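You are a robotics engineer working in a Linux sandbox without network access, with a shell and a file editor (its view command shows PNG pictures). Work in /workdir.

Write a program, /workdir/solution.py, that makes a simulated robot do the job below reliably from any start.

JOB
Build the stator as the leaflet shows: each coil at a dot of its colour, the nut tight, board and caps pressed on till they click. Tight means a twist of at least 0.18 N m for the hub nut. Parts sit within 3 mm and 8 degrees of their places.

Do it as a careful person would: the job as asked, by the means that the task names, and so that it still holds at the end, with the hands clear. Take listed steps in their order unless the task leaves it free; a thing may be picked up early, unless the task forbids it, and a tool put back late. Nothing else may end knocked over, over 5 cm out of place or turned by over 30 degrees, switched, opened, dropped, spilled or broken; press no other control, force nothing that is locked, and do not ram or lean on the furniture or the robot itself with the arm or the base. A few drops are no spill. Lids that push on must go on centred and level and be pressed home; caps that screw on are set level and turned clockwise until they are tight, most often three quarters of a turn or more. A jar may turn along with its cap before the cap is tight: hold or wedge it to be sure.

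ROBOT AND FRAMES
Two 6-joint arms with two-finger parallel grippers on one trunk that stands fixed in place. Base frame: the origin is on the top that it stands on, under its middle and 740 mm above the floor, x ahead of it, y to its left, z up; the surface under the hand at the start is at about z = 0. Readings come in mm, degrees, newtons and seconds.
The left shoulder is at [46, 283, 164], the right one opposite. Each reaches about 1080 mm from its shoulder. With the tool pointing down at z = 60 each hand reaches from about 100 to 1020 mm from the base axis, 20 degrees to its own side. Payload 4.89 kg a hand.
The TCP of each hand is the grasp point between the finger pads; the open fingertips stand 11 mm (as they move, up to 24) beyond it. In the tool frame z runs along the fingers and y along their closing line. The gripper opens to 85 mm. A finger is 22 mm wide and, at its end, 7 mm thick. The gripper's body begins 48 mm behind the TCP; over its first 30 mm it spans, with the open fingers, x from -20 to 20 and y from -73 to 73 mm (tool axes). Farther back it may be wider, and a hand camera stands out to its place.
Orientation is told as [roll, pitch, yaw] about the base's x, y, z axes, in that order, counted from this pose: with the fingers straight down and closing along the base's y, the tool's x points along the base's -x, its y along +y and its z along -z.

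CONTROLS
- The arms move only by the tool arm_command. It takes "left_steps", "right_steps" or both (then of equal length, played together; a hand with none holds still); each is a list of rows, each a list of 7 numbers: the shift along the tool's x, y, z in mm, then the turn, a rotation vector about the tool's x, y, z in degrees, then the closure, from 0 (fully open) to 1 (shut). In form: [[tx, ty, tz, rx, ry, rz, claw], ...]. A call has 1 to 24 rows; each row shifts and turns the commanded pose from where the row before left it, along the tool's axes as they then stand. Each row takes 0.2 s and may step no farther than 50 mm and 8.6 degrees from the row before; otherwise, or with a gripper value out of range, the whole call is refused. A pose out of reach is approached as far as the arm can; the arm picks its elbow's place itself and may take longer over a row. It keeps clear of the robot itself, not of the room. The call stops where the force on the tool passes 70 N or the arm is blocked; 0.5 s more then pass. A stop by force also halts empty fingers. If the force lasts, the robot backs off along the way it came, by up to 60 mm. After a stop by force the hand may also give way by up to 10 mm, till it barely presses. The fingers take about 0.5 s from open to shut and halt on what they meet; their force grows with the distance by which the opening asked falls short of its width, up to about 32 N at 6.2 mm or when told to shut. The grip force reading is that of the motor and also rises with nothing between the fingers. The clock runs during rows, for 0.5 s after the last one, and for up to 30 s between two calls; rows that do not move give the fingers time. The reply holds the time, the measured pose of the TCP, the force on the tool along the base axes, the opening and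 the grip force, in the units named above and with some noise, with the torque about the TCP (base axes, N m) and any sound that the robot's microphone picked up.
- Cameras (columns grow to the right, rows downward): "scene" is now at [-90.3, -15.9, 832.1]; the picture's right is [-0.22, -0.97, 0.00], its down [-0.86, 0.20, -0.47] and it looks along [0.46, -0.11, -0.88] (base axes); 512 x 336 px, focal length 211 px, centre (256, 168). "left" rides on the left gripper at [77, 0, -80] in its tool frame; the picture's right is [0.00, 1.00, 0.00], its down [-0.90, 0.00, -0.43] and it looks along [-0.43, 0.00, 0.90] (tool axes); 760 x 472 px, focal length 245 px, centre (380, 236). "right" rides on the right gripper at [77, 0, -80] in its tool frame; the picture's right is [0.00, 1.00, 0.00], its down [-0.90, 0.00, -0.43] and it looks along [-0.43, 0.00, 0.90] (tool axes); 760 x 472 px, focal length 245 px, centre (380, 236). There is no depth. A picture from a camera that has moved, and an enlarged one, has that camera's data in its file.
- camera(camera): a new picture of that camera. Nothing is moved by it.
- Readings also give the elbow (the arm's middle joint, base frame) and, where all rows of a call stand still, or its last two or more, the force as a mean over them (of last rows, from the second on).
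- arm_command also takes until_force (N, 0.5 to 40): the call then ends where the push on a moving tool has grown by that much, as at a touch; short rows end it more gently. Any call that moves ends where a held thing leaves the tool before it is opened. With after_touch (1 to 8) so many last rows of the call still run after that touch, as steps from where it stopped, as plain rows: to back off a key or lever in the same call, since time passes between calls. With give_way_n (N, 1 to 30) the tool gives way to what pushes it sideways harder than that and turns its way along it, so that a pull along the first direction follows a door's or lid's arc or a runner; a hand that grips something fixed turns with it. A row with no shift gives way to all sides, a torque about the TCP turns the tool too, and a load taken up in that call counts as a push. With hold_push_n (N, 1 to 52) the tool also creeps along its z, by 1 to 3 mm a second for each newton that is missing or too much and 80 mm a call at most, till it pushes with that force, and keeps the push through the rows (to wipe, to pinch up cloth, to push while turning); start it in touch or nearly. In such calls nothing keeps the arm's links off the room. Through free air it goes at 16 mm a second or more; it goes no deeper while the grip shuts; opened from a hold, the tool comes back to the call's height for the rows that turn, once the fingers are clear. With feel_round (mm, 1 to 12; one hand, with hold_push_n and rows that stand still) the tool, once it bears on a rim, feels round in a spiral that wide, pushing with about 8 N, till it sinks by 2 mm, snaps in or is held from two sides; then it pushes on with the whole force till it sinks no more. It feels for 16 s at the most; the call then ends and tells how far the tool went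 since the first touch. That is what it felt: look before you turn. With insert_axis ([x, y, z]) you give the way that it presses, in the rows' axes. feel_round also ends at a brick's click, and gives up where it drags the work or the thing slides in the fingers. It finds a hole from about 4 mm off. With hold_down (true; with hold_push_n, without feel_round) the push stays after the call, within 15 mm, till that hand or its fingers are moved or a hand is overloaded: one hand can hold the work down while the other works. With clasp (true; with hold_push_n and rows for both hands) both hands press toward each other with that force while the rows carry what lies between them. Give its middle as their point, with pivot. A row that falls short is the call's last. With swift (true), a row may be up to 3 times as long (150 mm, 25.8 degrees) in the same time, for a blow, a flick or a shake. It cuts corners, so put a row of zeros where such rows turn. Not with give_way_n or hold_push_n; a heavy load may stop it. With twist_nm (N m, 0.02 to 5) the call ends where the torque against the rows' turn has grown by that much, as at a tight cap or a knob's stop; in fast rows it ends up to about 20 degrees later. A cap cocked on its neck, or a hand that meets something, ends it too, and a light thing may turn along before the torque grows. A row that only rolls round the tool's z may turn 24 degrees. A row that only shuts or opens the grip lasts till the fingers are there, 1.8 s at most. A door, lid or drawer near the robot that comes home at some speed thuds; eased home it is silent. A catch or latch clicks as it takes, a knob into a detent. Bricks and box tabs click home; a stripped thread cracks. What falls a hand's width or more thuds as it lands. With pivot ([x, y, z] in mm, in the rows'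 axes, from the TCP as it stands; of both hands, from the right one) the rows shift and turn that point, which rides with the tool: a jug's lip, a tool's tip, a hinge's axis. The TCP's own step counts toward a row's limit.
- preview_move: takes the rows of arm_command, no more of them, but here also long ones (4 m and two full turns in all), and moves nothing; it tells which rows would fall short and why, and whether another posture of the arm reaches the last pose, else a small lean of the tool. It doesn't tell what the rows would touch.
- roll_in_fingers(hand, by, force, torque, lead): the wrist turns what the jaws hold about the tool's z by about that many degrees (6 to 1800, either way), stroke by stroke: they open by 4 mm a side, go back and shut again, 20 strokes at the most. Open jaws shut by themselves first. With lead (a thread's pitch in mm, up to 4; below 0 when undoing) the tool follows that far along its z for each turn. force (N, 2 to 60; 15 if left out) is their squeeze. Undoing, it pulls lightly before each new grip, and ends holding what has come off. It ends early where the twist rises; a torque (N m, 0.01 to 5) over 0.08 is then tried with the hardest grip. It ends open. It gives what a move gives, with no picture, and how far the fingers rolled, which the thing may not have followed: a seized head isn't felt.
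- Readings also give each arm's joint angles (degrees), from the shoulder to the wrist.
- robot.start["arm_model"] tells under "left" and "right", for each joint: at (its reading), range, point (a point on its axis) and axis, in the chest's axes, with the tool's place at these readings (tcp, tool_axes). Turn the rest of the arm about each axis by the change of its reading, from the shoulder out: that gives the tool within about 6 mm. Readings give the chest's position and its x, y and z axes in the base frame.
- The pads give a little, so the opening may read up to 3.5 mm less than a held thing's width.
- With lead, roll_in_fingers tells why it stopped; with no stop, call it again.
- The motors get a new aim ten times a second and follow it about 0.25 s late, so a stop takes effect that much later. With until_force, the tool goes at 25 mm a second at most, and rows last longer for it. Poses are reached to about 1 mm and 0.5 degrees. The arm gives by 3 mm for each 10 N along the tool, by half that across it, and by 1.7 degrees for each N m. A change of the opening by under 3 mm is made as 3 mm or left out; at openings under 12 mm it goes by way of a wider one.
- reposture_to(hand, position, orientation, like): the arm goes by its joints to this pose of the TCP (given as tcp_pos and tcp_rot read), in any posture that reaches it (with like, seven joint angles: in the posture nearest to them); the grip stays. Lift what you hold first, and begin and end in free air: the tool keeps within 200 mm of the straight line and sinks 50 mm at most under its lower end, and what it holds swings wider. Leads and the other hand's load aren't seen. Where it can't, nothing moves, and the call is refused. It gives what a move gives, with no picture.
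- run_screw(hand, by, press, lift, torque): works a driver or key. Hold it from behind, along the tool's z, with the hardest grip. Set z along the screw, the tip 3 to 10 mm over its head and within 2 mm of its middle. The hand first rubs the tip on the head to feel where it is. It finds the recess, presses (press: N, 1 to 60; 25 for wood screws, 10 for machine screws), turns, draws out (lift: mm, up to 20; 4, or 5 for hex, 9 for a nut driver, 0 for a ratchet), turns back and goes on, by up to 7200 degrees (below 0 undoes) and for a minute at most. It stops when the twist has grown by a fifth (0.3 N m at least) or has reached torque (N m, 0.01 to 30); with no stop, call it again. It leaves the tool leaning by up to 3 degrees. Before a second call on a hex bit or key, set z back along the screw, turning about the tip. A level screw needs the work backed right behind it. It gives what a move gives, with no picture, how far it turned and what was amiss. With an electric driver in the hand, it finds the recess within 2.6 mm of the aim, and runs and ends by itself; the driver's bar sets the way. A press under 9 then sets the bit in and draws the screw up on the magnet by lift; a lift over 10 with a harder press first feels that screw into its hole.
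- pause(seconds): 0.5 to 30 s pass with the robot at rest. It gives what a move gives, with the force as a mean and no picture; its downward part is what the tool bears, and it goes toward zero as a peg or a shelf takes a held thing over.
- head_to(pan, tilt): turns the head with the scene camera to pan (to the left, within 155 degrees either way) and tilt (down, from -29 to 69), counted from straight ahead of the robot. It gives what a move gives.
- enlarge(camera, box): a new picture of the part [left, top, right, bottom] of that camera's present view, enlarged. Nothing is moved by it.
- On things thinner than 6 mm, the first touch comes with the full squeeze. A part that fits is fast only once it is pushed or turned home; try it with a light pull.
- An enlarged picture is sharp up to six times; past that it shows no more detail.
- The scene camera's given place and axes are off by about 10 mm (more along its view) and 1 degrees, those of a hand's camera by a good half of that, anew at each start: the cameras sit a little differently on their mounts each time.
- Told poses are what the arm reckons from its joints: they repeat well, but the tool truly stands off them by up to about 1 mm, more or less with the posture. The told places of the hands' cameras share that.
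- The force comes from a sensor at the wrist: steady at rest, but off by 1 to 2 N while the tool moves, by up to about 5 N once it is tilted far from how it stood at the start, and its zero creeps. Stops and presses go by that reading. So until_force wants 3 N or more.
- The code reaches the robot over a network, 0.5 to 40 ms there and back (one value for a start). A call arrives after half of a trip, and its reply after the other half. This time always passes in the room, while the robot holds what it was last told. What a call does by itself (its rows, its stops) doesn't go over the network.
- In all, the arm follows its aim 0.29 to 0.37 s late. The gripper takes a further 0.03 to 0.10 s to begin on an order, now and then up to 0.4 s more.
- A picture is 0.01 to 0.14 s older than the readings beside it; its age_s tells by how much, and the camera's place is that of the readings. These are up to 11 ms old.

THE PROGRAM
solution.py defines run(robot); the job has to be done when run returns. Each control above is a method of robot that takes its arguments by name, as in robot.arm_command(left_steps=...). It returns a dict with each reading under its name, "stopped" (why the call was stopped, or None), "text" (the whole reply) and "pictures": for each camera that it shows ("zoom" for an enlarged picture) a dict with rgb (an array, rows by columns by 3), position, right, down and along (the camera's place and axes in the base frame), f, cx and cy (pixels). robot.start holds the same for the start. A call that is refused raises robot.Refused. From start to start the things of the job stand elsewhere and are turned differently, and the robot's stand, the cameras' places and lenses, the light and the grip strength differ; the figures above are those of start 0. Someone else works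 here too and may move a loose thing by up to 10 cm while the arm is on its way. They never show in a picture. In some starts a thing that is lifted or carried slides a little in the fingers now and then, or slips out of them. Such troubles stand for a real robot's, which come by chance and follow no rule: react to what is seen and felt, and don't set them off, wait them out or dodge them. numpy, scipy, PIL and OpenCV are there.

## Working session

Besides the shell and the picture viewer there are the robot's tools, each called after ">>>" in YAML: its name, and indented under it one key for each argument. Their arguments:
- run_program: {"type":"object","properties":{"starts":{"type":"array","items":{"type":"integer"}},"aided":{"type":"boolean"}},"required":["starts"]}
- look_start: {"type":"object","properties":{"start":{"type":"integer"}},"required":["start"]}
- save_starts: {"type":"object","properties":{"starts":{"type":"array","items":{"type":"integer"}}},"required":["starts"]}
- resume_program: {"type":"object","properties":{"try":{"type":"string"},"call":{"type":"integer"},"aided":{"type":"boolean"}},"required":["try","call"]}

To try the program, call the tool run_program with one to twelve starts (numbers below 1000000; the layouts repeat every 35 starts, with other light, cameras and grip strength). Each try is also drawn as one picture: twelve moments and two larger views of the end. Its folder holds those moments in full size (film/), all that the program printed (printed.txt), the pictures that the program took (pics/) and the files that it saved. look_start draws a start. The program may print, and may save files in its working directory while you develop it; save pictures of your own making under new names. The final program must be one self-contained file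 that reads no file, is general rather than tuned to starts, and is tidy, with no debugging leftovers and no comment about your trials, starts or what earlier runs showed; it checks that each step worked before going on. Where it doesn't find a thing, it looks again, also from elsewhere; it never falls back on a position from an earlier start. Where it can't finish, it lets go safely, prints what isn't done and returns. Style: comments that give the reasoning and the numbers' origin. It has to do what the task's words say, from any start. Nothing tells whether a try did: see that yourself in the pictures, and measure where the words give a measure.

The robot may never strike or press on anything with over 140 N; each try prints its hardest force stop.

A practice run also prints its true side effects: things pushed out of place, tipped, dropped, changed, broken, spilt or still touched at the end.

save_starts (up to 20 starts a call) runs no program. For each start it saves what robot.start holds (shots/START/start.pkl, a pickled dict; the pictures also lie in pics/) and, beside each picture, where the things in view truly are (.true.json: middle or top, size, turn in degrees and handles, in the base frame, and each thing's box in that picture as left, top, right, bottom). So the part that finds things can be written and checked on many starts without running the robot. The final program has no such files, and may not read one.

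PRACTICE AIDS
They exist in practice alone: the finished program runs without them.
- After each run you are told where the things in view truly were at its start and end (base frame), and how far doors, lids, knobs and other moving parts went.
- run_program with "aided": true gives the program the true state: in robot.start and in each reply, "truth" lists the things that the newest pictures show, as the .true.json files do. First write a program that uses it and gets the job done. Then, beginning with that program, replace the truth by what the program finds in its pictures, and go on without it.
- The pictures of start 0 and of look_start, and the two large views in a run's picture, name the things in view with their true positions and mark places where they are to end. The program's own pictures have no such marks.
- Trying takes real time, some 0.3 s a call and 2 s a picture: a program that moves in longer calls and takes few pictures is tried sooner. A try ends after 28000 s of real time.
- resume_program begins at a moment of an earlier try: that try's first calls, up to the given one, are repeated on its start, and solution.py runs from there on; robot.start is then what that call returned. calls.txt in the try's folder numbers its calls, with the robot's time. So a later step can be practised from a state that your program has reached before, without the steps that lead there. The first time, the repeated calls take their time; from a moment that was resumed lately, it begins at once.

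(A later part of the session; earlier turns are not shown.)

```bash
cd /workdir; cat src/40_body.py src/50_room.py src/60_arm.py
```

```text
# ---------------------------------------------------------------------------------------------
# The robot's body
# ---------------------------------------------------------------------------------------------

SIDES = {"left": 1, "right": -1}
FULL_OPENING = 85
UPPER_ARM, FOREARM, WRIST_OFFSET, WRIST, HAND = 425, 392, 134, 100, 242     # from arm_model
# arm_model's ranges less a few degrees, and less the stretched elbow and the straight wrist,
# where the joints could not follow the rows.
JOINT_RANGES = np.array([(-167, 167), (-92, 109), (15, 161), (-63, 270), (25, 155), (-171, 171)])

# The robot as capsules, sized to where preview_move says that it would meet itself; they agree
# with it to about 8 mm. An arm's are base, shoulder, upper arm, elbow, forearm, three wrist links,
# camera, the box opposite to it, and pad and knuckle of each finger.
LINK_RADII = np.array([70, 63, 59, 61, 43, 54, 45, 41, 18, 29, 13, 21, 13, 21])
OWN_PAIRS = np.array([(outer, inner) for outer in range(5, 14) for inner in range(3)]
                     + [(outer, 4) for outer in range(8, 14)]).T
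OWN_MARGIN, OTHER_MARGIN = 24, 11       # what the robot keeps free within an arm and between the two
MAST = np.array([[(-4, 0, 105), (-186, 0, 800)], [(0, 0, 0), (0, 0, 29)]])     # pole and base
MAST_RADII = np.array([23, 55])
FEET, FOOT_RADIUS = np.array([[(60, y, 52), (60, y, 54)] for y in (420, -420)]), 98


def hand_links(opening):
    """The ends of the hand's capsules in the tool's frame."""
    tip, face = fingertip(opening), opening / 2
    finger = np.array([[(0, face + 5, tip - 16), (0, face + 9, tip - 42)],
                       [(0, face + 14, tip - 58), (0, 45 + 0.1 * opening, -71)]])
    return np.vstack([[[(0, 0, -262), (0, 0, -110)], [(50, 0, -115), (80, 0, -104)],
                       [(-29, 0, -99), (-29, 0, -110)]], finger, finger * [1, -1, 1]])


def shoulder(side):
    return np.array([60, 420 * side, 164.0])


def arm_plane(side, bearing):
    """The level directions along and across the plane that an arm bends in."""
    ahead = np.column_stack([np.cos(bearing), np.sin(bearing), np.zeros_like(bearing)])
    return ahead, side * np.cross(ahead, Z)


def forward(side, joints, opening=FULL_OPENING):
    """For rows of six joint angles: the tool's poses and the two ends of each link."""
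    q = np.radians(np.atleast_2d(joints)).T[:, :, None]
    ahead, across = arm_plane(side, -side * q[0, :, 0])

    def leaning(angle):
        return ahead * np.sin(angle) + Z * np.cos(angle)

    root = shoulder(side) + 0 * ahead
    elbow = root + UPPER_ARM * leaning(q[1])
    first = elbow + FOREARM * leaning(q[1] + q[2])
    second = first + WRIST_OFFSET * across
    swivel = leaning(q[1] + q[2] - q[3] + np.pi / 2)
    z = across * np.cos(q[4]) + leaning(q[1] + q[2] - q[3] + np.pi) * np.sin(q[4])
    x = -swivel * np.cos(q[5]) + side * np.cross(z, swivel) * np.sin(q[5])
    poses = np.tile(np.eye(4), (len(x), 1, 1))
    poses[:, :3] = np.stack([x, np.cross(z, x), z, second + WRIST * swivel + HAND * z], 2)
    arm = [(root * [1, 1, 0] + 8 * across, root + 8 * across + 7 * Z),
           (root + 38 * across, root + 149 * across),
           (root + 138 * across, elbow + 138 * across), (elbow + 7 * across, elbow + 159 * across),
           (elbow + 7 * across, first + 7 * across), (first - 13 * across, first + 127 * across),
           (second - 10 * swivel, second + 110 * swivel)]
    hand = carry(poses, hand_links(opening).reshape(-1, 3)).reshape(len(x), 7, 2, 3)
    return poses, np.concatenate([np.transpose(arm, (2, 0, 1, 3)), hand], 1)


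def backward(side, poses):
    """The joint angles for tool poses, in the posture that the arms start in (elbow up, wrist
    unflipped); NaN where there are none."""
    poses = np.reshape(poses, (-1, 4, 4))
    x, z = poses[:, :3, 0], poses[:, :3, 2]
    wrist = poses[:, :3, 3] - HAND * z - shoulder(side)
    with np.errstate(invalid="ignore"):
        bearing = (np.arctan2(wrist[:, 1], wrist[:, 0])
                   + side * np.arcsin(WRIST_OFFSET / np.hypot(wrist[:, 0], wrist[:, 1])))
        ahead, across = arm_plane(side, bearing)
        lean = np.arctan2((z * ahead).sum(1), z[:, 2]) - np.pi / 2
        swivel = ahead * np.sin(lean)[:, None] + Z * np.cos(lean)[:, None]
        out, up = ((wrist - WRIST * swivel) * ahead).sum(1), (wrist - WRIST * swivel)[:, 2]
        bend = np.arccos((out ** 2 + up ** 2 - UPPER_ARM ** 2 - FOREARM ** 2)
                         / (2 * UPPER_ARM * FOREARM))
        lift = np.arctan2(out, up) - np.arctan2(FOREARM * np.sin(bend),
                                                UPPER_ARM + FOREARM * np.cos(bend))
        joints = np.column_stack([
            -side * bearing, lift, bend, lift + bend + np.pi / 2 - lean,
            np.arccos((z * across).sum(1)),
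            np.arctan2(side * (x * np.cross(z, swivel)).sum(1), -(x * swivel).sum(1))])
        lowest = JOINT_RANGES.mean(1) - 180
        return (np.degrees(joints) - lowest) % 360 + lowest


def carry(poses, points):
    """The same points under each of many poses."""
    return points @ poses[:, :3, :3].transpose(0, 2, 1) + poses[:, None, :3, 3]


def segment_gaps(first, second):
    """The distances between line segments, each given by its two ends."""
    def dot(a, b):
        return np.einsum("...i,...i->...", a, b)

    u, v = first[..., 1, :] - first[..., 0, :], second[..., 1, :] - second[..., 0, :]
    w = first[..., 0, :] - second[..., 0, :]
    uu, uv, vv, uw, vw = dot(u, u), dot(u, v), dot(v, v), dot(u, w), dot(v, w)
    s = np.clip((uv * vw - vv * uw) / (uu * vv - uv * uv + 1e-6), 0, 1)
    t = np.clip((uv * s + vw) / vv, 0, 1)
    s = np.clip((uv * t - uw) / uu, 0, 1)
    return np.linalg.norm(w + s[..., None] * u - t[..., None] * v, axis=-1)


def body_clearance(side, joints, links, other_links):
    """For each posture, the room left between the arm and the rest of the robot; below 0 the
    robot would not go there."""
    outer, inner = OWN_PAIRS
    own = (segment_gaps(links[:, outer], links[:, inner])
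           - LINK_RADII[outer] - LINK_RADII[inner] - OWN_MARGIN)
    fixed = np.concatenate([MAST, other_links])
    radii = np.r_[MAST_RADII, LINK_RADII + OTHER_MARGIN]
    rest = segment_gaps(links[:, 1:, None], fixed) - LINK_RADII[1:, None] - radii
    feet = segment_gaps(links[:, 4:, None], FEET) - LINK_RADII[4:, None] - FOOT_RADIUS
    # Over its own shoulder, the smallest step of the wrist would swing the arm round.
    ahead = arm_plane(side, np.radians(-side * joints[:, 0]))[0]
    out = ((links[:, 7, 0] - shoulder(side)) * ahead).sum(1)
    # A degree to a joint's limit counts as 3 mm.
    limits = 3 * np.minimum(joints - JOINT_RANGES[:, 0], JOINT_RANGES[:, 1] - joints)
    return np.min([own.min(1), rest.min((1, 2)), feet.min((1, 2)), limits.min(1), out - 80], axis=0)


@functools.lru_cache
def hand_points(opening):
    """Points on the edges of fingers, linkage, wrist, camera and the box opposite to it."""
    blocks = [box(*ranges) * [1, side, 1] for ranges in finger_boxes(opening) for side in (1, -1)]
    fingers = Shape([("hand", block) for block in blocks]).points[::3]
    # The linkage reaches out to 73 mm when the hand is open; its lower end goes with the fingers.
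    outline = [(opening / 2 + 31, fingertip(opening) - 48), (68 + opening / 17, -70), (68, -90)]
    linkage = np.array([(x, side * y, z) for x in (-20, 20) for side in (1, -1) for y, z in outline])
    body = Shape([("hand", linkage), ("hand", lathe([(38, -130), (38, -76)], sides=8)),
                  ("hand", box((58, 104), (-24, 24), (-122, -74))),
                  ("hand", box((-58, -30), (-22, 22), (-124, -80)))]).points[::6]
    return np.vstack([fingers, body])


# ---------------------------------------------------------------------------------------------
# The room, as a map of heights, and ways through it
# ---------------------------------------------------------------------------------------------

MAP_CELL, MAP_CORNER, MAP_SIZE = 1.5, np.array([-800, -1200]), (1320, 1600)
UNKNOWN = 300           # taken as the height of all unseen; the leaflet, at 265, is the tallest
LOOSE = 55              # the top of a coil in its tray; loose things may turn up anywhere
HEADROOM = 15           # kept under hand and load while travelling


def map_cells(points, cell=MAP_CELL):
    return (np.asarray(points)[..., :2] - MAP_CORNER) / cell


def map_values(image, points):
    """The values of a map, of any cell size, under the points."""
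    cells = map_cells(points, MAP_CELL * MAP_SIZE[0] / len(image)).astype(int)
    return image[np.clip(cells[..., 0], 0, image.shape[0] - 1),
                 np.clip(cells[..., 1], 0, image.shape[1] - 1)]


def paint(heights, corners):
    """Raises the map under a convex piece to that piece's top."""
    cells = np.clip(map_cells(corners).astype(np.int32), 0, np.subtract(MAP_SIZE, 1))
    low, high = cells.min(0), cells.max(0) + 1
    patch = heights[low[0]:high[0], low[1]:high[1]]
    outline = cv2.convexHull((cells - low)[:, ::-1].astype(np.int32))
    np.maximum(patch, cv2.fillConvexPoly(np.zeros_like(patch), outline, round(corners[:, 2].max())),
               out=patch)


def disc(radius):
    return cv2.getStructuringElement(cv2.MORPH_ELLIPSE, (2 * radius + 1, 2 * radius + 1))


class Terrain:
    """The ground with things on it. The maps differ in how far the things are widened: by 1.5 mm
    for the fingers at work, 6 for comfort, 18 for travelling and 66 for finding open spots. In the
    domed one they are padded all round by the radius of the arm's links. The inland one tells how
    far it is to the bench's edge."""

    def __init__(self, ground, things):
        heights = ground.copy()
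        for shape, pose in things:
            for corners in shape.pieces:
                paint(heights, apply(pose, corners))
        self.tight = cv2.dilate(heights, disc(1))
        coarse = cv2.dilate(heights, np.ones((4, 4), np.uint8), anchor=(0, 0))[::4, ::4].copy()
        widened = {size: cv2.dilate(coarse, disc(size)) for size in (1, 3, 6, 8, 10, 11)}   # 6 mm cells
        self.roomy, self.wide, self.widest = widened[1], widened[3], widened[11]
        self.domed = np.max([image + int(np.sqrt(11 ** 2 - size ** 2) * 6) for size, image in widened.items()],
                            axis=0)
        self.travelled = np.maximum(self.wide, LOOSE)
        self.inland = 6 * cv2.distanceTransform(np.uint8(ground[::4, ::4] == 0), cv2.DIST_L2, 3)

    @staticmethod
    def headroom(heights, points):
        """The least height of each set of points above a map."""
        return (points[..., 2] - map_values(heights, points)).min(-1)

    def floor_seen(self, eye, place):
        """The height of what a part lies on, if it is seen in line with a place on the bench."""
        ray = np.linspace(eye, place, 200)
        floors = map_values(self.tight, ray)
        return floors[np.argmax(ray[:, 2] < floors + 10)]

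    def tightness(self, poses, opening):
        """A cost for the hand's nearness to things at each pose; infinite where it would touch."""
        points = carry(poses, hand_points(round(opening)))
        return sum(np.where(self.headroom(heights, points) < 1, cost, 0)
                   for heights, cost in ((self.tight, np.inf), (self.roomy, 3), (self.wide, 1)))

    def link_headroom(self, links):
        ends = links[:, 2:7, :, None]
        spines = ends[:, :, 0] + np.linspace(0, 1, 7)[:, None] * (ends[:, :, 1] - ends[:, :, 0])
        return self.headroom(self.domed, spines).min(1)


class Space:
    """Where one arm can be, with what it holds, while the other stands still."""

    def __init__(self, side, terrain, other_links, opening, hold=None):
        self.side, self.terrain, self.other_links = side, terrain, other_links
        self.opening, self.hold = opening, hold
        self.outline = hand_points(round(opening))[::3]
        if hold:
            self.outline = np.vstack([self.outline, apply(hold.pose, hold.kind.shape.points[::8])])

    def clearance(self, joints):
        """The room between the arm and the robot's body or, for its links, the terrain."""
        reached = np.isfinite(joints).all(1)
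        links = forward(self.side, joints[reached], self.opening)[1]
        room = np.full(len(joints), -np.inf)
        room[reached] = np.minimum(body_clearance(self.side, joints[reached], links, self.other_links),
                                   self.terrain.link_headroom(links))
        return room

    def headroom(self, poses):
        return self.terrain.headroom(self.terrain.travelled, carry(poses, self.outline))

    def lifts(self, poses):
        """How far each pose must go straight up before the hand may travel sideways."""
        return np.maximum(HEADROOM + 2 - self.headroom(poses), 0)

    def column_clearance(self, poses):
        """The least clearance at each pose and on the way up from it; a coil that is taken there
        hangs 40 mm below the fingers."""
        lifts, room = self.lifts(poses) + 40, np.full(len(poses), np.inf)
        for share in (0, 0.5, 1):
            raised = poses.copy()
            raised[:, 2, 3] += share * lifts
            room = np.minimum(room, self.clearance(backward(self.side, raised)))
        return room

    def route(self, start, end, margin):
        """Joint angles for the corners of a free way between two poses, or None. It is the
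        shortest way through a set of stops whose legs all prove free; the set grows at need."""
        weights = np.array([1, 1, 1, 0.5, 0.5, 0.25])    # the wrist joints move least of the arm
        stops = backward(self.side, [shift(Z * lift) @ pose for lift in (0, 25, 70, 150, 280)
                                     for pose in (start, end)])
        at_ends, places = self.clearance(stops[:2]), np.array([start[:3, 3], end[:3, 3]])
        if not np.isfinite(at_ends).all():
            return None

        def free(joints):
            poses = forward(self.side, joints)[0]
            # Close to a tight end the way may be as tight as that end.
            away = np.linalg.norm(poses[:, None, :3, 3] - places, axis=2)
            needed = np.minimum(margin, (at_ends - 2 + np.maximum(away - 30, 0) / 8).min(1))
            allowed = (self.clearance(joints) >= needed) & (self.headroom(poses) >= HEADROOM)
            if self.hold:               # a part that slips out should not fall off the bench
                inland = map_values(self.terrain.inland, poses[:, :3, 3])
                allowed &= inland >= min(80 + 3 * margin, map_values(self.terrain.inland, places).min() - 12)
            return allowed

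        usable = np.isfinite(stops).all(1)
        usable[2:][usable[2:]] = free(stops[2:][usable[2:]])
        stops, verdicts, dice = stops[usable], {}, np.random.default_rng(0)

        def leg_is_free(leg):
            if leg not in verdicts:
                a, b = stops[list(leg)]
                count = int(np.abs((b - a) * weights).sum() / 1.2) + 3
                verdicts[leg] = free(np.linspace(a, b, count)[1:-1]).all()
            return verdicts[leg]

        for spread in (10, 20, 30, 40, 50, 50):
            lengths = np.linalg.norm((stops[:, None] - stops) * weights, axis=2) + 3
            while True:
                for (a, b), is_free in verdicts.items():
                    if not is_free:
                        lengths[a, b] = lengths[b, a] = 0
                before = csgraph.dijkstra(lengths, indices=1, return_predecessors=True)[1]
                if before[0] < 0:
                    break
                way = [0]
                while way[-1] != 1:
                    way.append(before[way[-1]])
                if all(leg_is_free(tuple(sorted(leg))) for leg in zip(way, way[1:])):
                    return stops[way]
            mixes = stops[0] + dice.uniform(0, 1, (120, 6)) * (stops[1] - stops[0])
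            noise = dice.normal(0, spread, mixes.shape)
            noise[:, 3] = noise[:, 1] + noise[:, 2] + noise[:, 3] / 2       # keeps the tool down
            stops = np.vstack([stops, (mixes + noise)[free(mixes + noise)][:30]])
        return None


# ---------------------------------------------------------------------------------------------
# One arm with its gripper and camera
# ---------------------------------------------------------------------------------------------

CAMERA_PLACE = np.array([76.0, 0, -80])         # in the tool's frame
ROW_SHIFT, ROW_TURN = 40, 7.5                   # a little under the limits of a row
GIVE = 0.3                                      # mm that the arm yields to each newton along the tool


def straight(start, end, step=ROW_SHIFT):
    """Evenly spaced poses from start (left out) to end."""
    six = difference(start, end)
    count = int(np.ceil(max(np.linalg.norm(six[:3]) / step, np.linalg.norm(six[3:]) / ROW_TURN, 1)))
    return [start @ nudge(six * (k + 1) / count) for k in range(count)]


class Arm:
    """Rows add to the pose last commanded, not to the pose reached, so that pose is kept as aim.
    The arm may end up to 1 mm short of its aim, but only along the way that it last went."""

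    def __init__(self, robot, name):
        self.robot, self.name, self.side = robot, name, SIDES[name]
        self.read(robot.start)
        self.aim, self.opening_asked = self.pose, FULL_OPENING
        self.first_picture = robot.start["pictures"][name]
        self.gains = white_balance(self.first_picture["rgb"])
        self.mount = inverse(self.pose) @ told_camera(self.first_picture)
        self.camera_error = np.eye(4)           # the true camera in the frame of the told one
        self.hold, self.heard = None, ""

    def read(self, reply):
        angles = Rotation.from_euler("xyz", reply[f"{self.name}_tcp_rot"], degrees=True)
        self.pose = make_pose(angles.as_matrix(), reply[f"{self.name}_tcp_pos"]) @ DOWN
        self.opening = reply[f"{self.name}_gripper_width"]
        self.force = np.array(reply[f"{self.name}_contact_force"], float)
        self.joints = np.delete(reply[f"{self.name}_joint angles"], 2)      # a fixed place-holder

    @property
    def links(self):
        return forward(self.side, self.joints)[1][0]

    def call(self, control, **arguments):
        try:
            reply = getattr(self.robot, control)(**arguments)
        except self.robot.Refused as refusal:
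            raise Trouble(f"{control} was refused: {refusal}") from refusal
        self.read(reply)
        self.heard += str(reply.get("heard") or "")
        return reply

    def rows(self, poses):
        """The argument that takes this hand from its aim through the poses."""
        claw = float(np.clip(1 - self.opening_asked / FULL_OPENING, 0, 1))
        steps = zip([self.aim] + poses, poses)
        return {f"{self.name}_steps": [[*difference(a, b).tolist(), claw] for a, b in steps]}

    def would_reach(self, poses):
        """Whether the robot itself finds that the hand can go through these nearby poses."""
        return "fall short" not in self.robot.preview_move(**self.rows(poses))["text"]

    def follow(self, poses, **options):
        """Plays one row for each pose. Gives the last reply, which tells of a stop."""
        for first in range(0, len(poses), 24):
            chunk = poses[first:first + 24]
            reply = self.call("arm_command", **self.rows(chunk), **options)
            self.aim = chunk[-1]
            distance, angle = apart(self.pose, self.aim)
            # Half a degree of doubt about the aim grows to 8 mm over a long way.
            if reply["stopped"] or distance > 2.5 or angle > 1.5:
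                self.aim = self.pose
            if "hold_push_n" in options and not reply["stopped"]:
                self.aim = self.pose @ shift(Z * GIVE * max(-self.force @ self.pose[:3, 2], 0))
            if self.hold and self.opening < self.hold.grip.width - 4.5:
                name, self.hold = self.hold.kind.name, None
                raise Lost(f"the {name} has left the fingers", self.pose[:3, 3])
            if reply["stopped"]:
                break
            if (distance > 15 or angle > 4) and not options:
                raise Trouble(f"the {self.name} arm ended {distance:.0f} mm short of its aim")
        return reply

    def move(self, poses):
        """Goes through free air; two still rows let the arm settle for a picture."""
        reply = self.follow(poses + poses[-1:] * 2)
        if reply["stopped"]:
            raise Trouble(f"the {self.name} arm was stopped: {reply['stopped']}")

    def rise(self, height, step=12):
        """After a move straight up or down, the pose read is the aim, to 0.15 mm sideways."""
        self.move(straight(self.aim, shift(Z * height) @ self.aim, step))
        self.aim = self.pose

    def settle_on(self, goal):
        """Comes onto a nearby pose from just above, till it is met to 0.25 mm sideways."""
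        for _ in range(3):
            over = shift(Z * 4) @ goal
            self.move(straight(self.aim, over, 12) + [over, goal])
            self.aim = self.pose
            if np.linalg.norm((self.pose - goal)[:2, 3]) < 0.25 and apart(self.pose, goal)[1] < 0.3:
                return

    def lower(self, z, step, force=5):
        """Goes straight down to height z, or till it touches. Tells whether it touched."""
        goal = shift(Z * (z - self.aim[2, 3])) @ self.aim
        return bool(self.follow(straight(self.aim, goal, step), until_force=force)["stopped"])

    def push(self, force):
        """Pushes along the tool for a moment, and eases off again."""
        self.follow([self.aim] * 8, hold_push_n=force)
        self.follow(straight(self.aim, self.pose, 4))

    def set_opening(self, opening):
        self.opening_asked = opening
        return self.follow([self.aim] * 2)

    def travel(self, goal, space):
        """Goes straight up till it is clear of things, across by a free way, and straight down."""
        ends = np.array([self.aim, goal])
        start, end = (shift(Z * lift) @ pose for lift, pose in zip(space.lifts(ends), ends))
        for margin in (25, 10, 0):
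            corners = space.route(start, end, margin)
            if corners is not None:
                break
        else:
            raise Trouble(f"the {self.name} arm has no free way to {goal[:3, 3].round()}")
        # The arm follows 0.3 s late and would cut corners, so it stands still at each of them.
        poses = straight(self.aim, start, 15) + [start]
        for a, b in zip(corners, corners[1:]):
            fine = forward(self.side, np.linspace(a, b, 21))[0]
            pace = np.max([apart(*pair) for pair in zip(fine, fine[1:])], axis=0) * 20
            count = int(np.ceil(max(pace[0] / ROW_SHIFT, pace[1] / ROW_TURN, np.abs(b - a).max() / 8, 1)))
            leg = list(forward(self.side, np.linspace(a, b, count + 1)[1:])[0])
            poses += leg + leg[-1:] * 2
        self.move(poses + straight(end, goal, 20))

    def look(self, target=None, size=None):
        """A picture that spans size mm, top to bottom, around a target; else the whole view."""
        if target is None:
            picture = self.robot.camera(camera=self.name)["pictures"][self.name]
        else:
            wide = self.first_picture
            height, width = wide["rgb"].shape[:2]
            x, y, z = apply(inverse(self.pose @ self.mount @ self.camera_error), target)
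            share = np.clip(wide["f"] * size / z / height, 1 / 6, 1)    # sharp up to six times
            half = np.array([width, height]) * share / 2
            centre = np.clip(np.array([x, y]) * wide["f"] / z + [wide["cx"], wide["cy"]],
                             half, [width, height] - half)
            frame = np.r_[centre - half, centre + half].round().astype(int).tolist()
            picture = self.robot.enlarge(camera=self.name, box=frame)["pictures"]["zoom"]
        return View(picture, self.gains, self.camera_error, [(finger_shape(self.opening), self.pose)])
```

```bash
cd /workdir; cat src/70_workplace.py; cat x_dev.py
```

```text
# ---------------------------------------------------------------------------------------------
# The workplace: what is known of it, and moving and looking in it
# ---------------------------------------------------------------------------------------------

# The idle arm points back and outward, hand 420 mm up: its shoulder then leaves the most room.
PARKED = np.array([-150.0, -10, 88, 78, 90, 0])
SIGHT = unit(np.array([-0.12, 0, 1]))   # in the tool's frame: a line of sight clear of the fingers


class Workplace:
    def __init__(self, robot):
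        self.robot = robot
        self.arms = [Arm(robot, name) for name in SIDES]
        self.ground = np.full(MAP_SIZE, UNKNOWN, np.int16)
        for side in SIDES.values():
            self.lower_ground(shoulder(side), 290)
        self.hub = self.leaflet = None
        self.fixtures = [(MAST_FOOT, np.eye(4))]
        self.trays, self.spots = [], []         # spots are places of bare bench
        self.loose, self.seated = [], {}        # the parts that lie about; the part in each seat
        self.setbacks = []                      # (arm, pose) where a hand had a trouble
        self.felt_home = set()                  # the seats whose part was felt or heard to go home

    def lower_ground(self, place, radius):
        """Notes that nothing there is taller than a coil in its tray."""
        cv2.circle(self.ground, map_cells(place)[::-1].astype(int), int(radius / MAP_CELL), LOOSE, -1)

    def things(self, without=None):
        """(shape, pose) of all that is known, but for the trays."""
        return self.fixtures + [part.thing for part in [*self.loose, *self.seated.values()]
                                if part is not without]

    def terrain(self, without=None):
        return Terrain(self.ground, self.things(without) + [(TRAY, tray) for tray in self.trays])

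    def other(self, arm):
        return self.arms[arm is self.arms[0]]

    def space(self, arm, terrain, opening=FULL_OPENING, hold=None, other_links=None):
        """The room of an arm, by default with the other one parked."""
        if other_links is None:
            other_links = forward(-arm.side, PARKED)[1][0]
        return Space(arm.side, terrain, other_links, opening, hold)

    def is_parked(self, arm):
        return np.abs(arm.joints - PARKED).max() < 3

    def park(self, arm):
        if not self.is_parked(arm):
            arm.travel(forward(arm.side, PARKED)[0][0],
                       self.space(arm, self.terrain(), arm.opening, other_links=self.other(arm).links))

    def go(self, arm, goal):
        self.park(self.other(arm))
        opening = arm.opening if arm.hold else arm.opening_asked
        try:
            arm.travel(goal, self.space(arm, self.terrain(), opening, arm.hold))
        except Trouble as trouble:
            if not isinstance(trouble, Lost):
                self.setbacks.append((arm, goal))
            raise

    def effort(self, arm, poses, space):
        """What it costs to take the tool to each pose: 1 for each 100 degrees of the joints, and up
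        to 6 as the clearance shrinks; infinite where there is none. Each setback at about that pose
        costs 3, and counts as 4 mm less clearance."""
        setbacks = np.zeros(len(poses))
        for pose in (pose for other, pose in self.setbacks if other is arm):
            gaps = poses - pose
            setbacks += (np.hypot(*gaps[:, :2, 3].T) < 30) & (np.abs(gaps[:, :3, :3]).max((1, 2)) < 0.4)
        room = space.column_clearance(poses) - 4 * setbacks
        travel = np.abs(backward(arm.side, poses) - arm.joints) @ [1, 1, 1, 0.5, 0.5, 0.3]
        return np.where(room > 0, travel / 100 + np.interp(room, [0, 10, 25], [6, 2, 0]) + 3 * setbacks, np.inf)

    def viewpoints(self, target, distance, slant, unlike):
        """(arm, pose) for looks at a place from about that distance, the easiest first. slant is
        the sine of the best angle off the vertical. Where a picture is given, the line of sight is
        at least 30 degrees off that one's."""
        terrain, options = self.terrain(), []
        axes = [spin @ turn(Y * lean) @ DOWN for lean in (0, -20, 20, -40) for spin in spins(30)]
        poses = np.array([shift(target) @ each @ shift(-CAMERA_PLACE - SIGHT * distance) for each in axes])
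        for arm in self.arms:
            space = self.space(arm, terrain)
            poses = np.array([shift(Z * lift) @ pose for lift, pose in zip(space.lifts(poses), poses)])
            for pose, cost in zip(poses, self.effort(arm, poses, space)):
                sight = np.array([apply(pose, CAMERA_PLACE), target])
                way = sight[0] - target
                if np.isinf(cost) or unlike and unit(way) @ unit(unlike.eye - target) > np.cos(np.radians(30)):
                    continue
                own = forward(arm.side, backward(arm.side, pose))[1][0, :5]
                gaps = segment_gaps(sight, np.concatenate([own, space.other_links, MAST]))
                gap = (gaps - np.r_[LINK_RADII[:5], LINK_RADII, MAST_RADII]).min()
                cost += 5 * abs(np.hypot(*unit(way)[:2]) - slant) + 6 * abs(np.linalg.norm(way) / distance - 1)
                if terrain.headroom(terrain.tight, np.linspace(target + 25 * unit(way), sight[0], 60)) < 0:
                    cost += 4                   # something is in the way
                options.append((cost + max(30 - gap, 0) / 6, arm, pose))
        return [option[1:] for option in sorted(options, key=lambda option: option[0])]

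    def look(self, arm, target=None, size=None):
        """A hand's picture, less what shows the robot."""
        links = zip([*arm.links[:7], *self.other(arm).links, *MAST], [*LINK_RADII[:7], *LINK_RADII, *MAST_RADII])
        return arm.look(target, size).without(capsules=links)

    def go_and_look(self, target, distance, size, skip=0, slant=0.0, unlike=None):
        """Takes a hand to a viewpoint, leaving out the first few, and gives its picture."""
        for arm, pose in self.viewpoints(target, distance, slant, unlike)[skip:skip + 3]:
            try:
                self.go(arm, pose)
            except Trouble as trouble:
                print(trouble)
                continue
            return self.look(arm, target, size)
        raise Trouble(f"no hand can look at {np.round(target)}")

    def find_hub(self):
        """The head's picture tells where to look; a hand's camera must then see the twelve dots."""
        head = self.robot.start["pictures"]["scene"]
        view = View(head, white_balance(head["rgb"]))
        guess = guess_hub(view, view.on_level(view.centre, 50), 450)
        for skip, around in enumerate([None, (350, 0), (350, 300), (350, -300), (150, 0)]):
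            if around is not None:
                target = np.array([*around, 0.0])
                guess = guess_hub(self.go_and_look(target, 500, 800), target, 300)
            view = self.go_and_look(guess[:3, 3] + 73 * Z, 350, 220, skip=skip)
            ring = find_dots(view, guess, 45, range(0, 180, 5))
            if ring is not None:
                return shift([*ring[:2, 3], 0]) @ turn(Z * heading(ring[:3, 0]))
        raise Trouble("the hub was not found")

    def calibrate_camera(self, arm):
        """Turns the hand over the hub: low above its middle, and high to either side of it. Gives
        the hub's pose as this hand sees it, and the close and the wide pictures."""
        space, sightings, wide = self.space(arm, self.terrain()), [], []
        for share, (aside, back) in zip(np.linspace(0, 1, 5), [(0, 0), (110, 150), (0, 0), (-110, 150), (0, 0)]):
            poses = shift(self.hub[:3, 3] + Z * 155) @ np.array(spins(15)) @ DOWN @ shift([0, aside, -back])
            poses = poses[(space.column_clearance(poses) > 10) & (space.lifts(poses) < 40)]
            if len(poses) == 0:
                continue
            poses = poses[np.argsort(backward(arm.side, poses)[:, 5])]
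            pose = poses[round(share * (len(poses) - 1))]
            self.go(arm, shift(Z * space.lifts(pose[None])) @ pose)
            view = arm.look(self.hub[:3, 3] + 73 * Z, 120)
            ring = find_dots(view, self.hub, 20, (-3, 0, 3))
            if ring is not None:
                sightings.append((view, arm.pose, ring))
            wide.append(self.look(arm))
        if len(sightings) < 4:
            raise Trouble(f"the {arm.name} camera does not show the hub's dots")
        close, tools, rings = zip(*sightings)
        arm.camera_error, hub, miss = calibrate(close, tools, rings)
        log(arm.name, difference(np.eye(4), arm.camera_error), hub[:2, 3], heading(hub[:3, 0]), miss)
        if miss > 0.5:
            raise Trouble(f"the {arm.name} camera's pictures of the hub disagree by {miss:.1f} mm")
        for view in [*close, *wide]:
            view.camera = view.told @ arm.camera_error
        return hub, list(close), wide

    def set_up(self):
        """Finds the fixed things and calibrates the cameras."""
        self.hub = self.find_hub()
        self.lower_ground(self.hub[:3, 3], 180)         # the leaflet is farther off than this
        self.fixtures.append((HUB, self.hub))
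        hubs, close, wide = zip(*map(self.calibrate_camera, sorted(self.arms, key=self.is_parked)))
        self.hub = face_key(sum(close, []), hubs[0] @ nudge(difference(*hubs) / 2))
        self.leaflet, score = find_leaflet([view.without(self.fixtures) for view in sum(wide, [])], self.hub)
        log("leaflet", self.leaflet[:2, 3], heading(self.leaflet[:3, 0]), score, "key", heading(self.hub[:3, 0]))
        if score < 0.45:
            raise Trouble("the leaflet was not found")
        self.fixtures[1:] = [(HUB, self.hub), (LEAFLET, self.leaflet)]
        # The station's bench is 1400 mm long and ends up to 670 mm before the leaflet, with free
        # air before it. What lies beyond its ends and behind the rail stays unknown.
        for front, height in ((-800, LOOSE), (-670, 0)):
            outline = map_cells(apply(self.leaflet, box((front, RAIL), (-700, 700), (0, 0))))
            cv2.fillConvexPoly(self.ground, cv2.convexHull(outline[:, ::-1].astype(np.int32)), height)

    def tiles(self, sweep):
        """Places whose pictures together cover the bench; each sweep has them elsewhere."""
        busy = min(self.arms, key=self.is_parked)
        columns = sorted(np.array([-480, -160, 160, 480]) + (0, 110, -110)[sweep % 3],
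                         key=lambda y: np.linalg.norm(apply(self.leaflet, [0, y, 0]) - shoulder(busy.side)))
        return [apply(self.leaflet, [x - 60 * (sweep % 3), y, 0]) for number, y in enumerate(columns)
                for x in (-380, -140, 100)[::(-1) ** number] if x < 0 or abs(y) > LEAFLET_HALF]

    def sweep(self, places, skip):
        """Wide pictures of those places that a hand can look at."""
        for place in places:
            try:
                yield self.go_and_look(place, 440, 400, skip=skip)
            except Trouble as trouble:
                print(trouble)

    def missing(self):
        """The kind of each part that is still needed and whose place is not known."""
        kinds = [seat.kind for seat in SEATS if seat not in self.seated]
        for part in self.loose:
            kinds.remove(part.kind)
        return kinds

    def news(self, view):
        """A picture without what is known already. Only the hub and what is built on it are left
        in, for a part may have fallen there."""
        built = [(HUB, self.hub)] + [part.thing for part in self.seated.values()]
        others = [thing for thing in self.fixtures if thing[0] is not HUB] + [part.thing for part in self.loose]
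        return view.without(others).knowing(built)

    def examine(self, part):
        """Looks closely at a supposed part from two sides. Gives the part as it lies, or None."""
        middle, size = part.corners.mean(0), 2 * part.kind.shape.radius + 90
        try:
            first = self.go_and_look(middle, 220, size, slant=0.3)
            views = [first, self.go_and_look(middle, 220, size, slant=0.3, unlike=first)]
        except Trouble as trouble:
            print(trouble)
            return None
        score, pose = recognise_freely([self.news(view).behind(self.things()) for view in views], part.kind, middle)
        for view in views:
            log("examine", part.kind.name, round(score, 2), pose[:3, 3], pose[2, :3], middle, picture=(view, part.kind.shape, pose))
        return Part(part.kind, pose) if score > SURE else None

    def survey(self, number):
        """Looks over the whole bench, for each number from other sides, and finds the trays and
        the bare spots anew. Gives the pictures."""
        views = list(self.sweep(self.tiles(number), 3 * number))
        emptied = [view.without(self.things()) for view in views]
        places, chart = chart_bench(emptied, self.hub[:3, 3])
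        self.trays = find_trays(emptied, places, chart)
        bare = (cv2.erode(cv2.blur(chart, (5, 5)), disc(12)) > 0.3) & (map_values(self.ground, places) == 0)
        self.spots = places[::10, ::10][bare[::10, ::10]] * [1, 1, 0]
        log("trays", [(tray[:2, 3], heading(tray[:3, 0])) for tray in self.trays], len(self.spots))
        return views

    def search(self, near=None):
        """Looks for the missing parts: first twice at the place where one was lost, then all over
        the bench. What is seen poorly, or lies right where the trouble was, is examined."""
        looks = [] if near is None else [functools.partial(self.sweep, [near * [1, 1, 0]], skip) for skip in (0, 8)]
        looks += [functools.partial(self.survey, number) for number in range(3)]
        examined = []
        for number, look in enumerate(looks):
            if not self.missing():
                return
            views, terrain = [self.news(view) for view in look()], self.terrain()
            sightings = [sighting for view in views for sighting in
                         spot_parts(view, self.missing(), terrain, near is not None or number > 0)]
            for _, score, part in sorted(sightings, key=lambda sighting: (sighting[0], -sighting[1])):
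                if not self.is_new(part):
                    continue
                log("seen", part.kind.name, part.pose[:3, 3].round(), part.pose[2, :3].round(1), round(score, 2))
                if score < SURE or near is not None and np.hypot(*(part.pose[:3, 3] - near)[:2]) < 30:
                    if any(other.kind is part.kind and other.overlaps(part) for other in examined):
                        continue
                    examined.append(part)
                    part = self.examine(part)
                if part and self.is_new(part):
                    self.loose.append(part)

    def is_new(self, part):
        """Whether such a part is missing, and this one is not known yet."""
        alike = [other for other in self.seated.values() if other.kind is part.kind]
        return part.kind in self.missing() and not any(part.overlaps(other) for other in self.loose + alike)

    def forget(self, place, radius):
        self.loose = [part for part in self.loose if np.linalg.norm((part.pose[:3, 3] - place)[:2]) > radius]




# ---- development harness ----
import pickle,time,os
np.set_printoptions(suppress=True,precision=2,linewidth=200)
try: exec(open('/workdir/x_opts.py').read())
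except FileNotFoundError: pass
ALLK={k.name:k for g in BY_SIZE for k in g}
class Counted:
    def __init__(s,r,n): s._r=r;s.n=n;s.start=r.start;s.Refused=r.Refused;s.clock=0;s.truth=None
    def __getattr__(s,name):
        f=getattr(s._r,name)
        def g(**k):
            s.n+=1;r=f(**k);s.clock=r.get('clock',s.clock)
            if r.get('truth'): s.truth=r['truth']
            st=r.get('stopped')
            if (st and 'as much as was asked' not in st and 'torque asked' not in st) or (r.get('heard') and 'snap' not in str(r.get('heard'))): _note(f'   [{s.n}] {name} stopped={st} heard={r.get("heard")}')
            if name=='arm_command' and 'short' in r['text']: _note(f'   [{s.n}] TEXT',[l[:250] for l in r['text'].splitlines() if 'short' in l])
            return r
        return g
G={}
import builtins
def _note(*a):
    with open('log.txt','a') as o: builtins.print(*a,file=o)
def print(*a):
    _note('!!',*a);G['np']=G.get('np',0)+1
    if G['np']<3 or str(a[0]).startswith(('FAILED','Stopped','Not done','The stator')): builtins.print(f'[{G["r"].n}]',*a)
class Abort(Exception): pass
def _overlay(v,shape,T,size=300):
    im=np.clip(v.rgb[:,:,::-1],0,255).astype(np.uint8).copy()
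    ch=visible_edges(v,shape,T);u=v.pixels(apply(T,shape.points[ch]))
    c=v.pixels(apply(T,shape.corners));lo=c.min(0);hi=c.max(0);m=(lo+hi)/2;h=(hi-lo).max()*.62;k=size/2/h
    out=cv2.warpAffine(im,np.array([[k,0,size/2-k*m[0]],[0,k,size/2-k*m[1]]]),(size,size),flags=cv2.INTER_AREA)
    for p in (u-m)*k+size/2: cv2.circle(out,(int(p[0]*16),int(p[1]*16)),10,(255,0,255),-1,cv2.LINE_AA,4)
    return out
def log(*a,picture=None,fatal=False):
    r=G['r'];f=lambda x:f'{x:.2f}' if isinstance(x,float) else str(x)
    _note(f'[{r.n} {r.clock:.0f}s {time.time()-G["t"]:.0f}r]',*map(f,a))
    if picture:
        os.makedirs('fits',exist_ok=True);o=_overlay(*picture);t=f'{r.n} {a[0]} {a[1]} {a[2] if a[0]=="look" else ""}'
        cv2.putText(o,t,(4,14),0,.45,(0,0,0),3);cv2.putText(o,t,(4,14),0,.45,(255,255,255),1);cv2.imwrite(f'fits/{r.n:04d}_{a[0]}.png',o)
        v=picture[0];pickle.dump(dict(rgb=v.rgb.astype(np.float16),told=v.told,camera=v.camera,focal=v.focal,centre=v.centre,level=v.bench_level,unmasked=v.unmasked,pose=picture[2],what=a[:2],
            arms=[(x.pose,x.opening,x.hold and (x.hold.kind.name,x.hold.kind.grips.index(x.hold.grip),x.hold.pose)) for x in G['b'].arms],state=_state(G['b'],False)),open(f'fits/{r.n:04d}_{a[0]}.pkl','wb')) if globals().get('KEEP') else None
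    if fatal and globals().get('STOP_ON_TROUBLE'): raise Abort()
def _state(b,full=True):
    d=dict(n=G['r'].n,hub=b.hub,leaflet=b.leaflet,trays=b.trays,spots=b.spots,loose=[(p.kind.name,p.pose) for p in b.loose],seated=[(SEATS.index(s),p.pose) for s,p in b.seated.items()])
    if full: d.update(ground=cv2.imencode('.png',b.ground.astype(np.uint16))[1],arms=[{k:v for k,v in a.__dict__.items() if k not in('robot','hold')} for a in b.arms])
    return d
def _restore(b,d):
    b.hub,b.leaflet,b.trays,b.spots=d['hub'],d['leaflet'],d['trays'],d['spots']
    b.ground=cv2.imdecode(d['ground'],-1).astype(np.int16);b.fixtures=[(MAST_FOOT,np.eye(4)),(HUB,b.hub),(LEAFLET,b.leaflet)]
    b.loose=[Part(ALLK[n],T) for n,T in d['loose']];b.seated={SEATS[i]:Part(SEATS[i].kind,T) for i,T in d['seated']}
_Builder=Builder;_run=run
class Builder(_Builder):
    def __init__(s,robot):
        G['b']=s
        if G['d']:
            Arm.__init__=lambda a,robot,name:a.__dict__.update(G['d']['arms'][name=='right'],robot=robot,hold=None)
        super().__init__(robot)
        if G['d']:
            _restore(s,G['d'])
            for a in s.arms:
                if np.linalg.norm(a.pose[:3,3]-robot.start[a.name+'_tcp_pos'])>3: print('replay diverged');raise Abort()
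    def set_up(s):
        if not G['d']: super().set_up()
    def search(s,*a):
        if not G['d'] or G.get('begun'): super().search(*a)
    def fill(s,seat):
        G['begun']=True
        if seat in s.seated or SEATS.index(seat) in globals().get('SKIP',()): return
        i=SEATS.index(seat);os.makedirs('states',exist_ok=True);pickle.dump(_state(s),open(f'states/{i}.pkl','wb'))
        if i>=globals().get('UNTIL',99): raise Abort()
        log('=== seat',i,seat.name);super().fill(seat)
def run(robot):
    G['d']=pickle.load(open(RESUME,'rb')) if globals().get('RESUME') else None
    G['t']=time.time();G['r']=Counted(robot,G['d']['n'] if G['d'] else 0)
    try: _run(G['r'])
    except Abort: print('aborted')
    log('end')
    if globals().get('HIDE'): robot.head_to(pan=0,tilt=-29)
# ---- stress: let go of parts on the way (dev only) ----
if globals().get('DROP'):
    _follow=Arm.follow;_pick=Builder.pick;_fill=Builder.fill
    def pick(s,plan):
        _pick(s,plan);g=G.setdefault('dice',np.random.default_rng(int(abs(G['r'].start['left_tcp_pos'][0])*1000+G['b'].arms[0].gains[0]*1e5)+globals().get('SEED',0)))
        G['drop']=G.get('quota',0)>0 and g.uniform()<DROP
    def follow(a,poses,**o):
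        if G.get('drop') and a.hold and len(poses)>6 and not o:
            G['drop']=False;G['quota']-=1;k=int(G['dice'].integers(4,min(len(poses),22)));ps=poses[:k+2]
            rows=a.rows(ps);name=a.hold.kind.name;a.opening_asked=a.hold.grip.width+12
            for r in list(rows.values())[0][k:]: r[6]=1-a.opening_asked/85
            a.call('arm_command',**rows);a.aim=a.pose;a.hold=None;log('DROPPED',name,a.pose[:3,3].round())
            raise Lost(f"the {name} has left the fingers",a.pose[:3,3])
        return _follow(a,poses,**o)
    def fill(s,seat):
        G['quota']=1
        try: _fill(s,seat)
        except Trouble as e:
            print('FAILED',e);G['fails']=G.get('fails',0)+1
            if seat.kind is TERMINAL_PLATE or G['fails']>2 or any(a.hold for a in s.arms): raise
            s.seated[seat]=Part(seat.kind,s.base(seat)[1]@seat.place)
            if sum(p.kind is seat.kind for p in s.loose)>sum(x.kind is seat.kind and x not in s.seated for x in SEATS): s.loose.remove(s.parts_for(seat)[0])
    Arm.follow=follow;Builder.pick=pick;Builder.fill=fill
```

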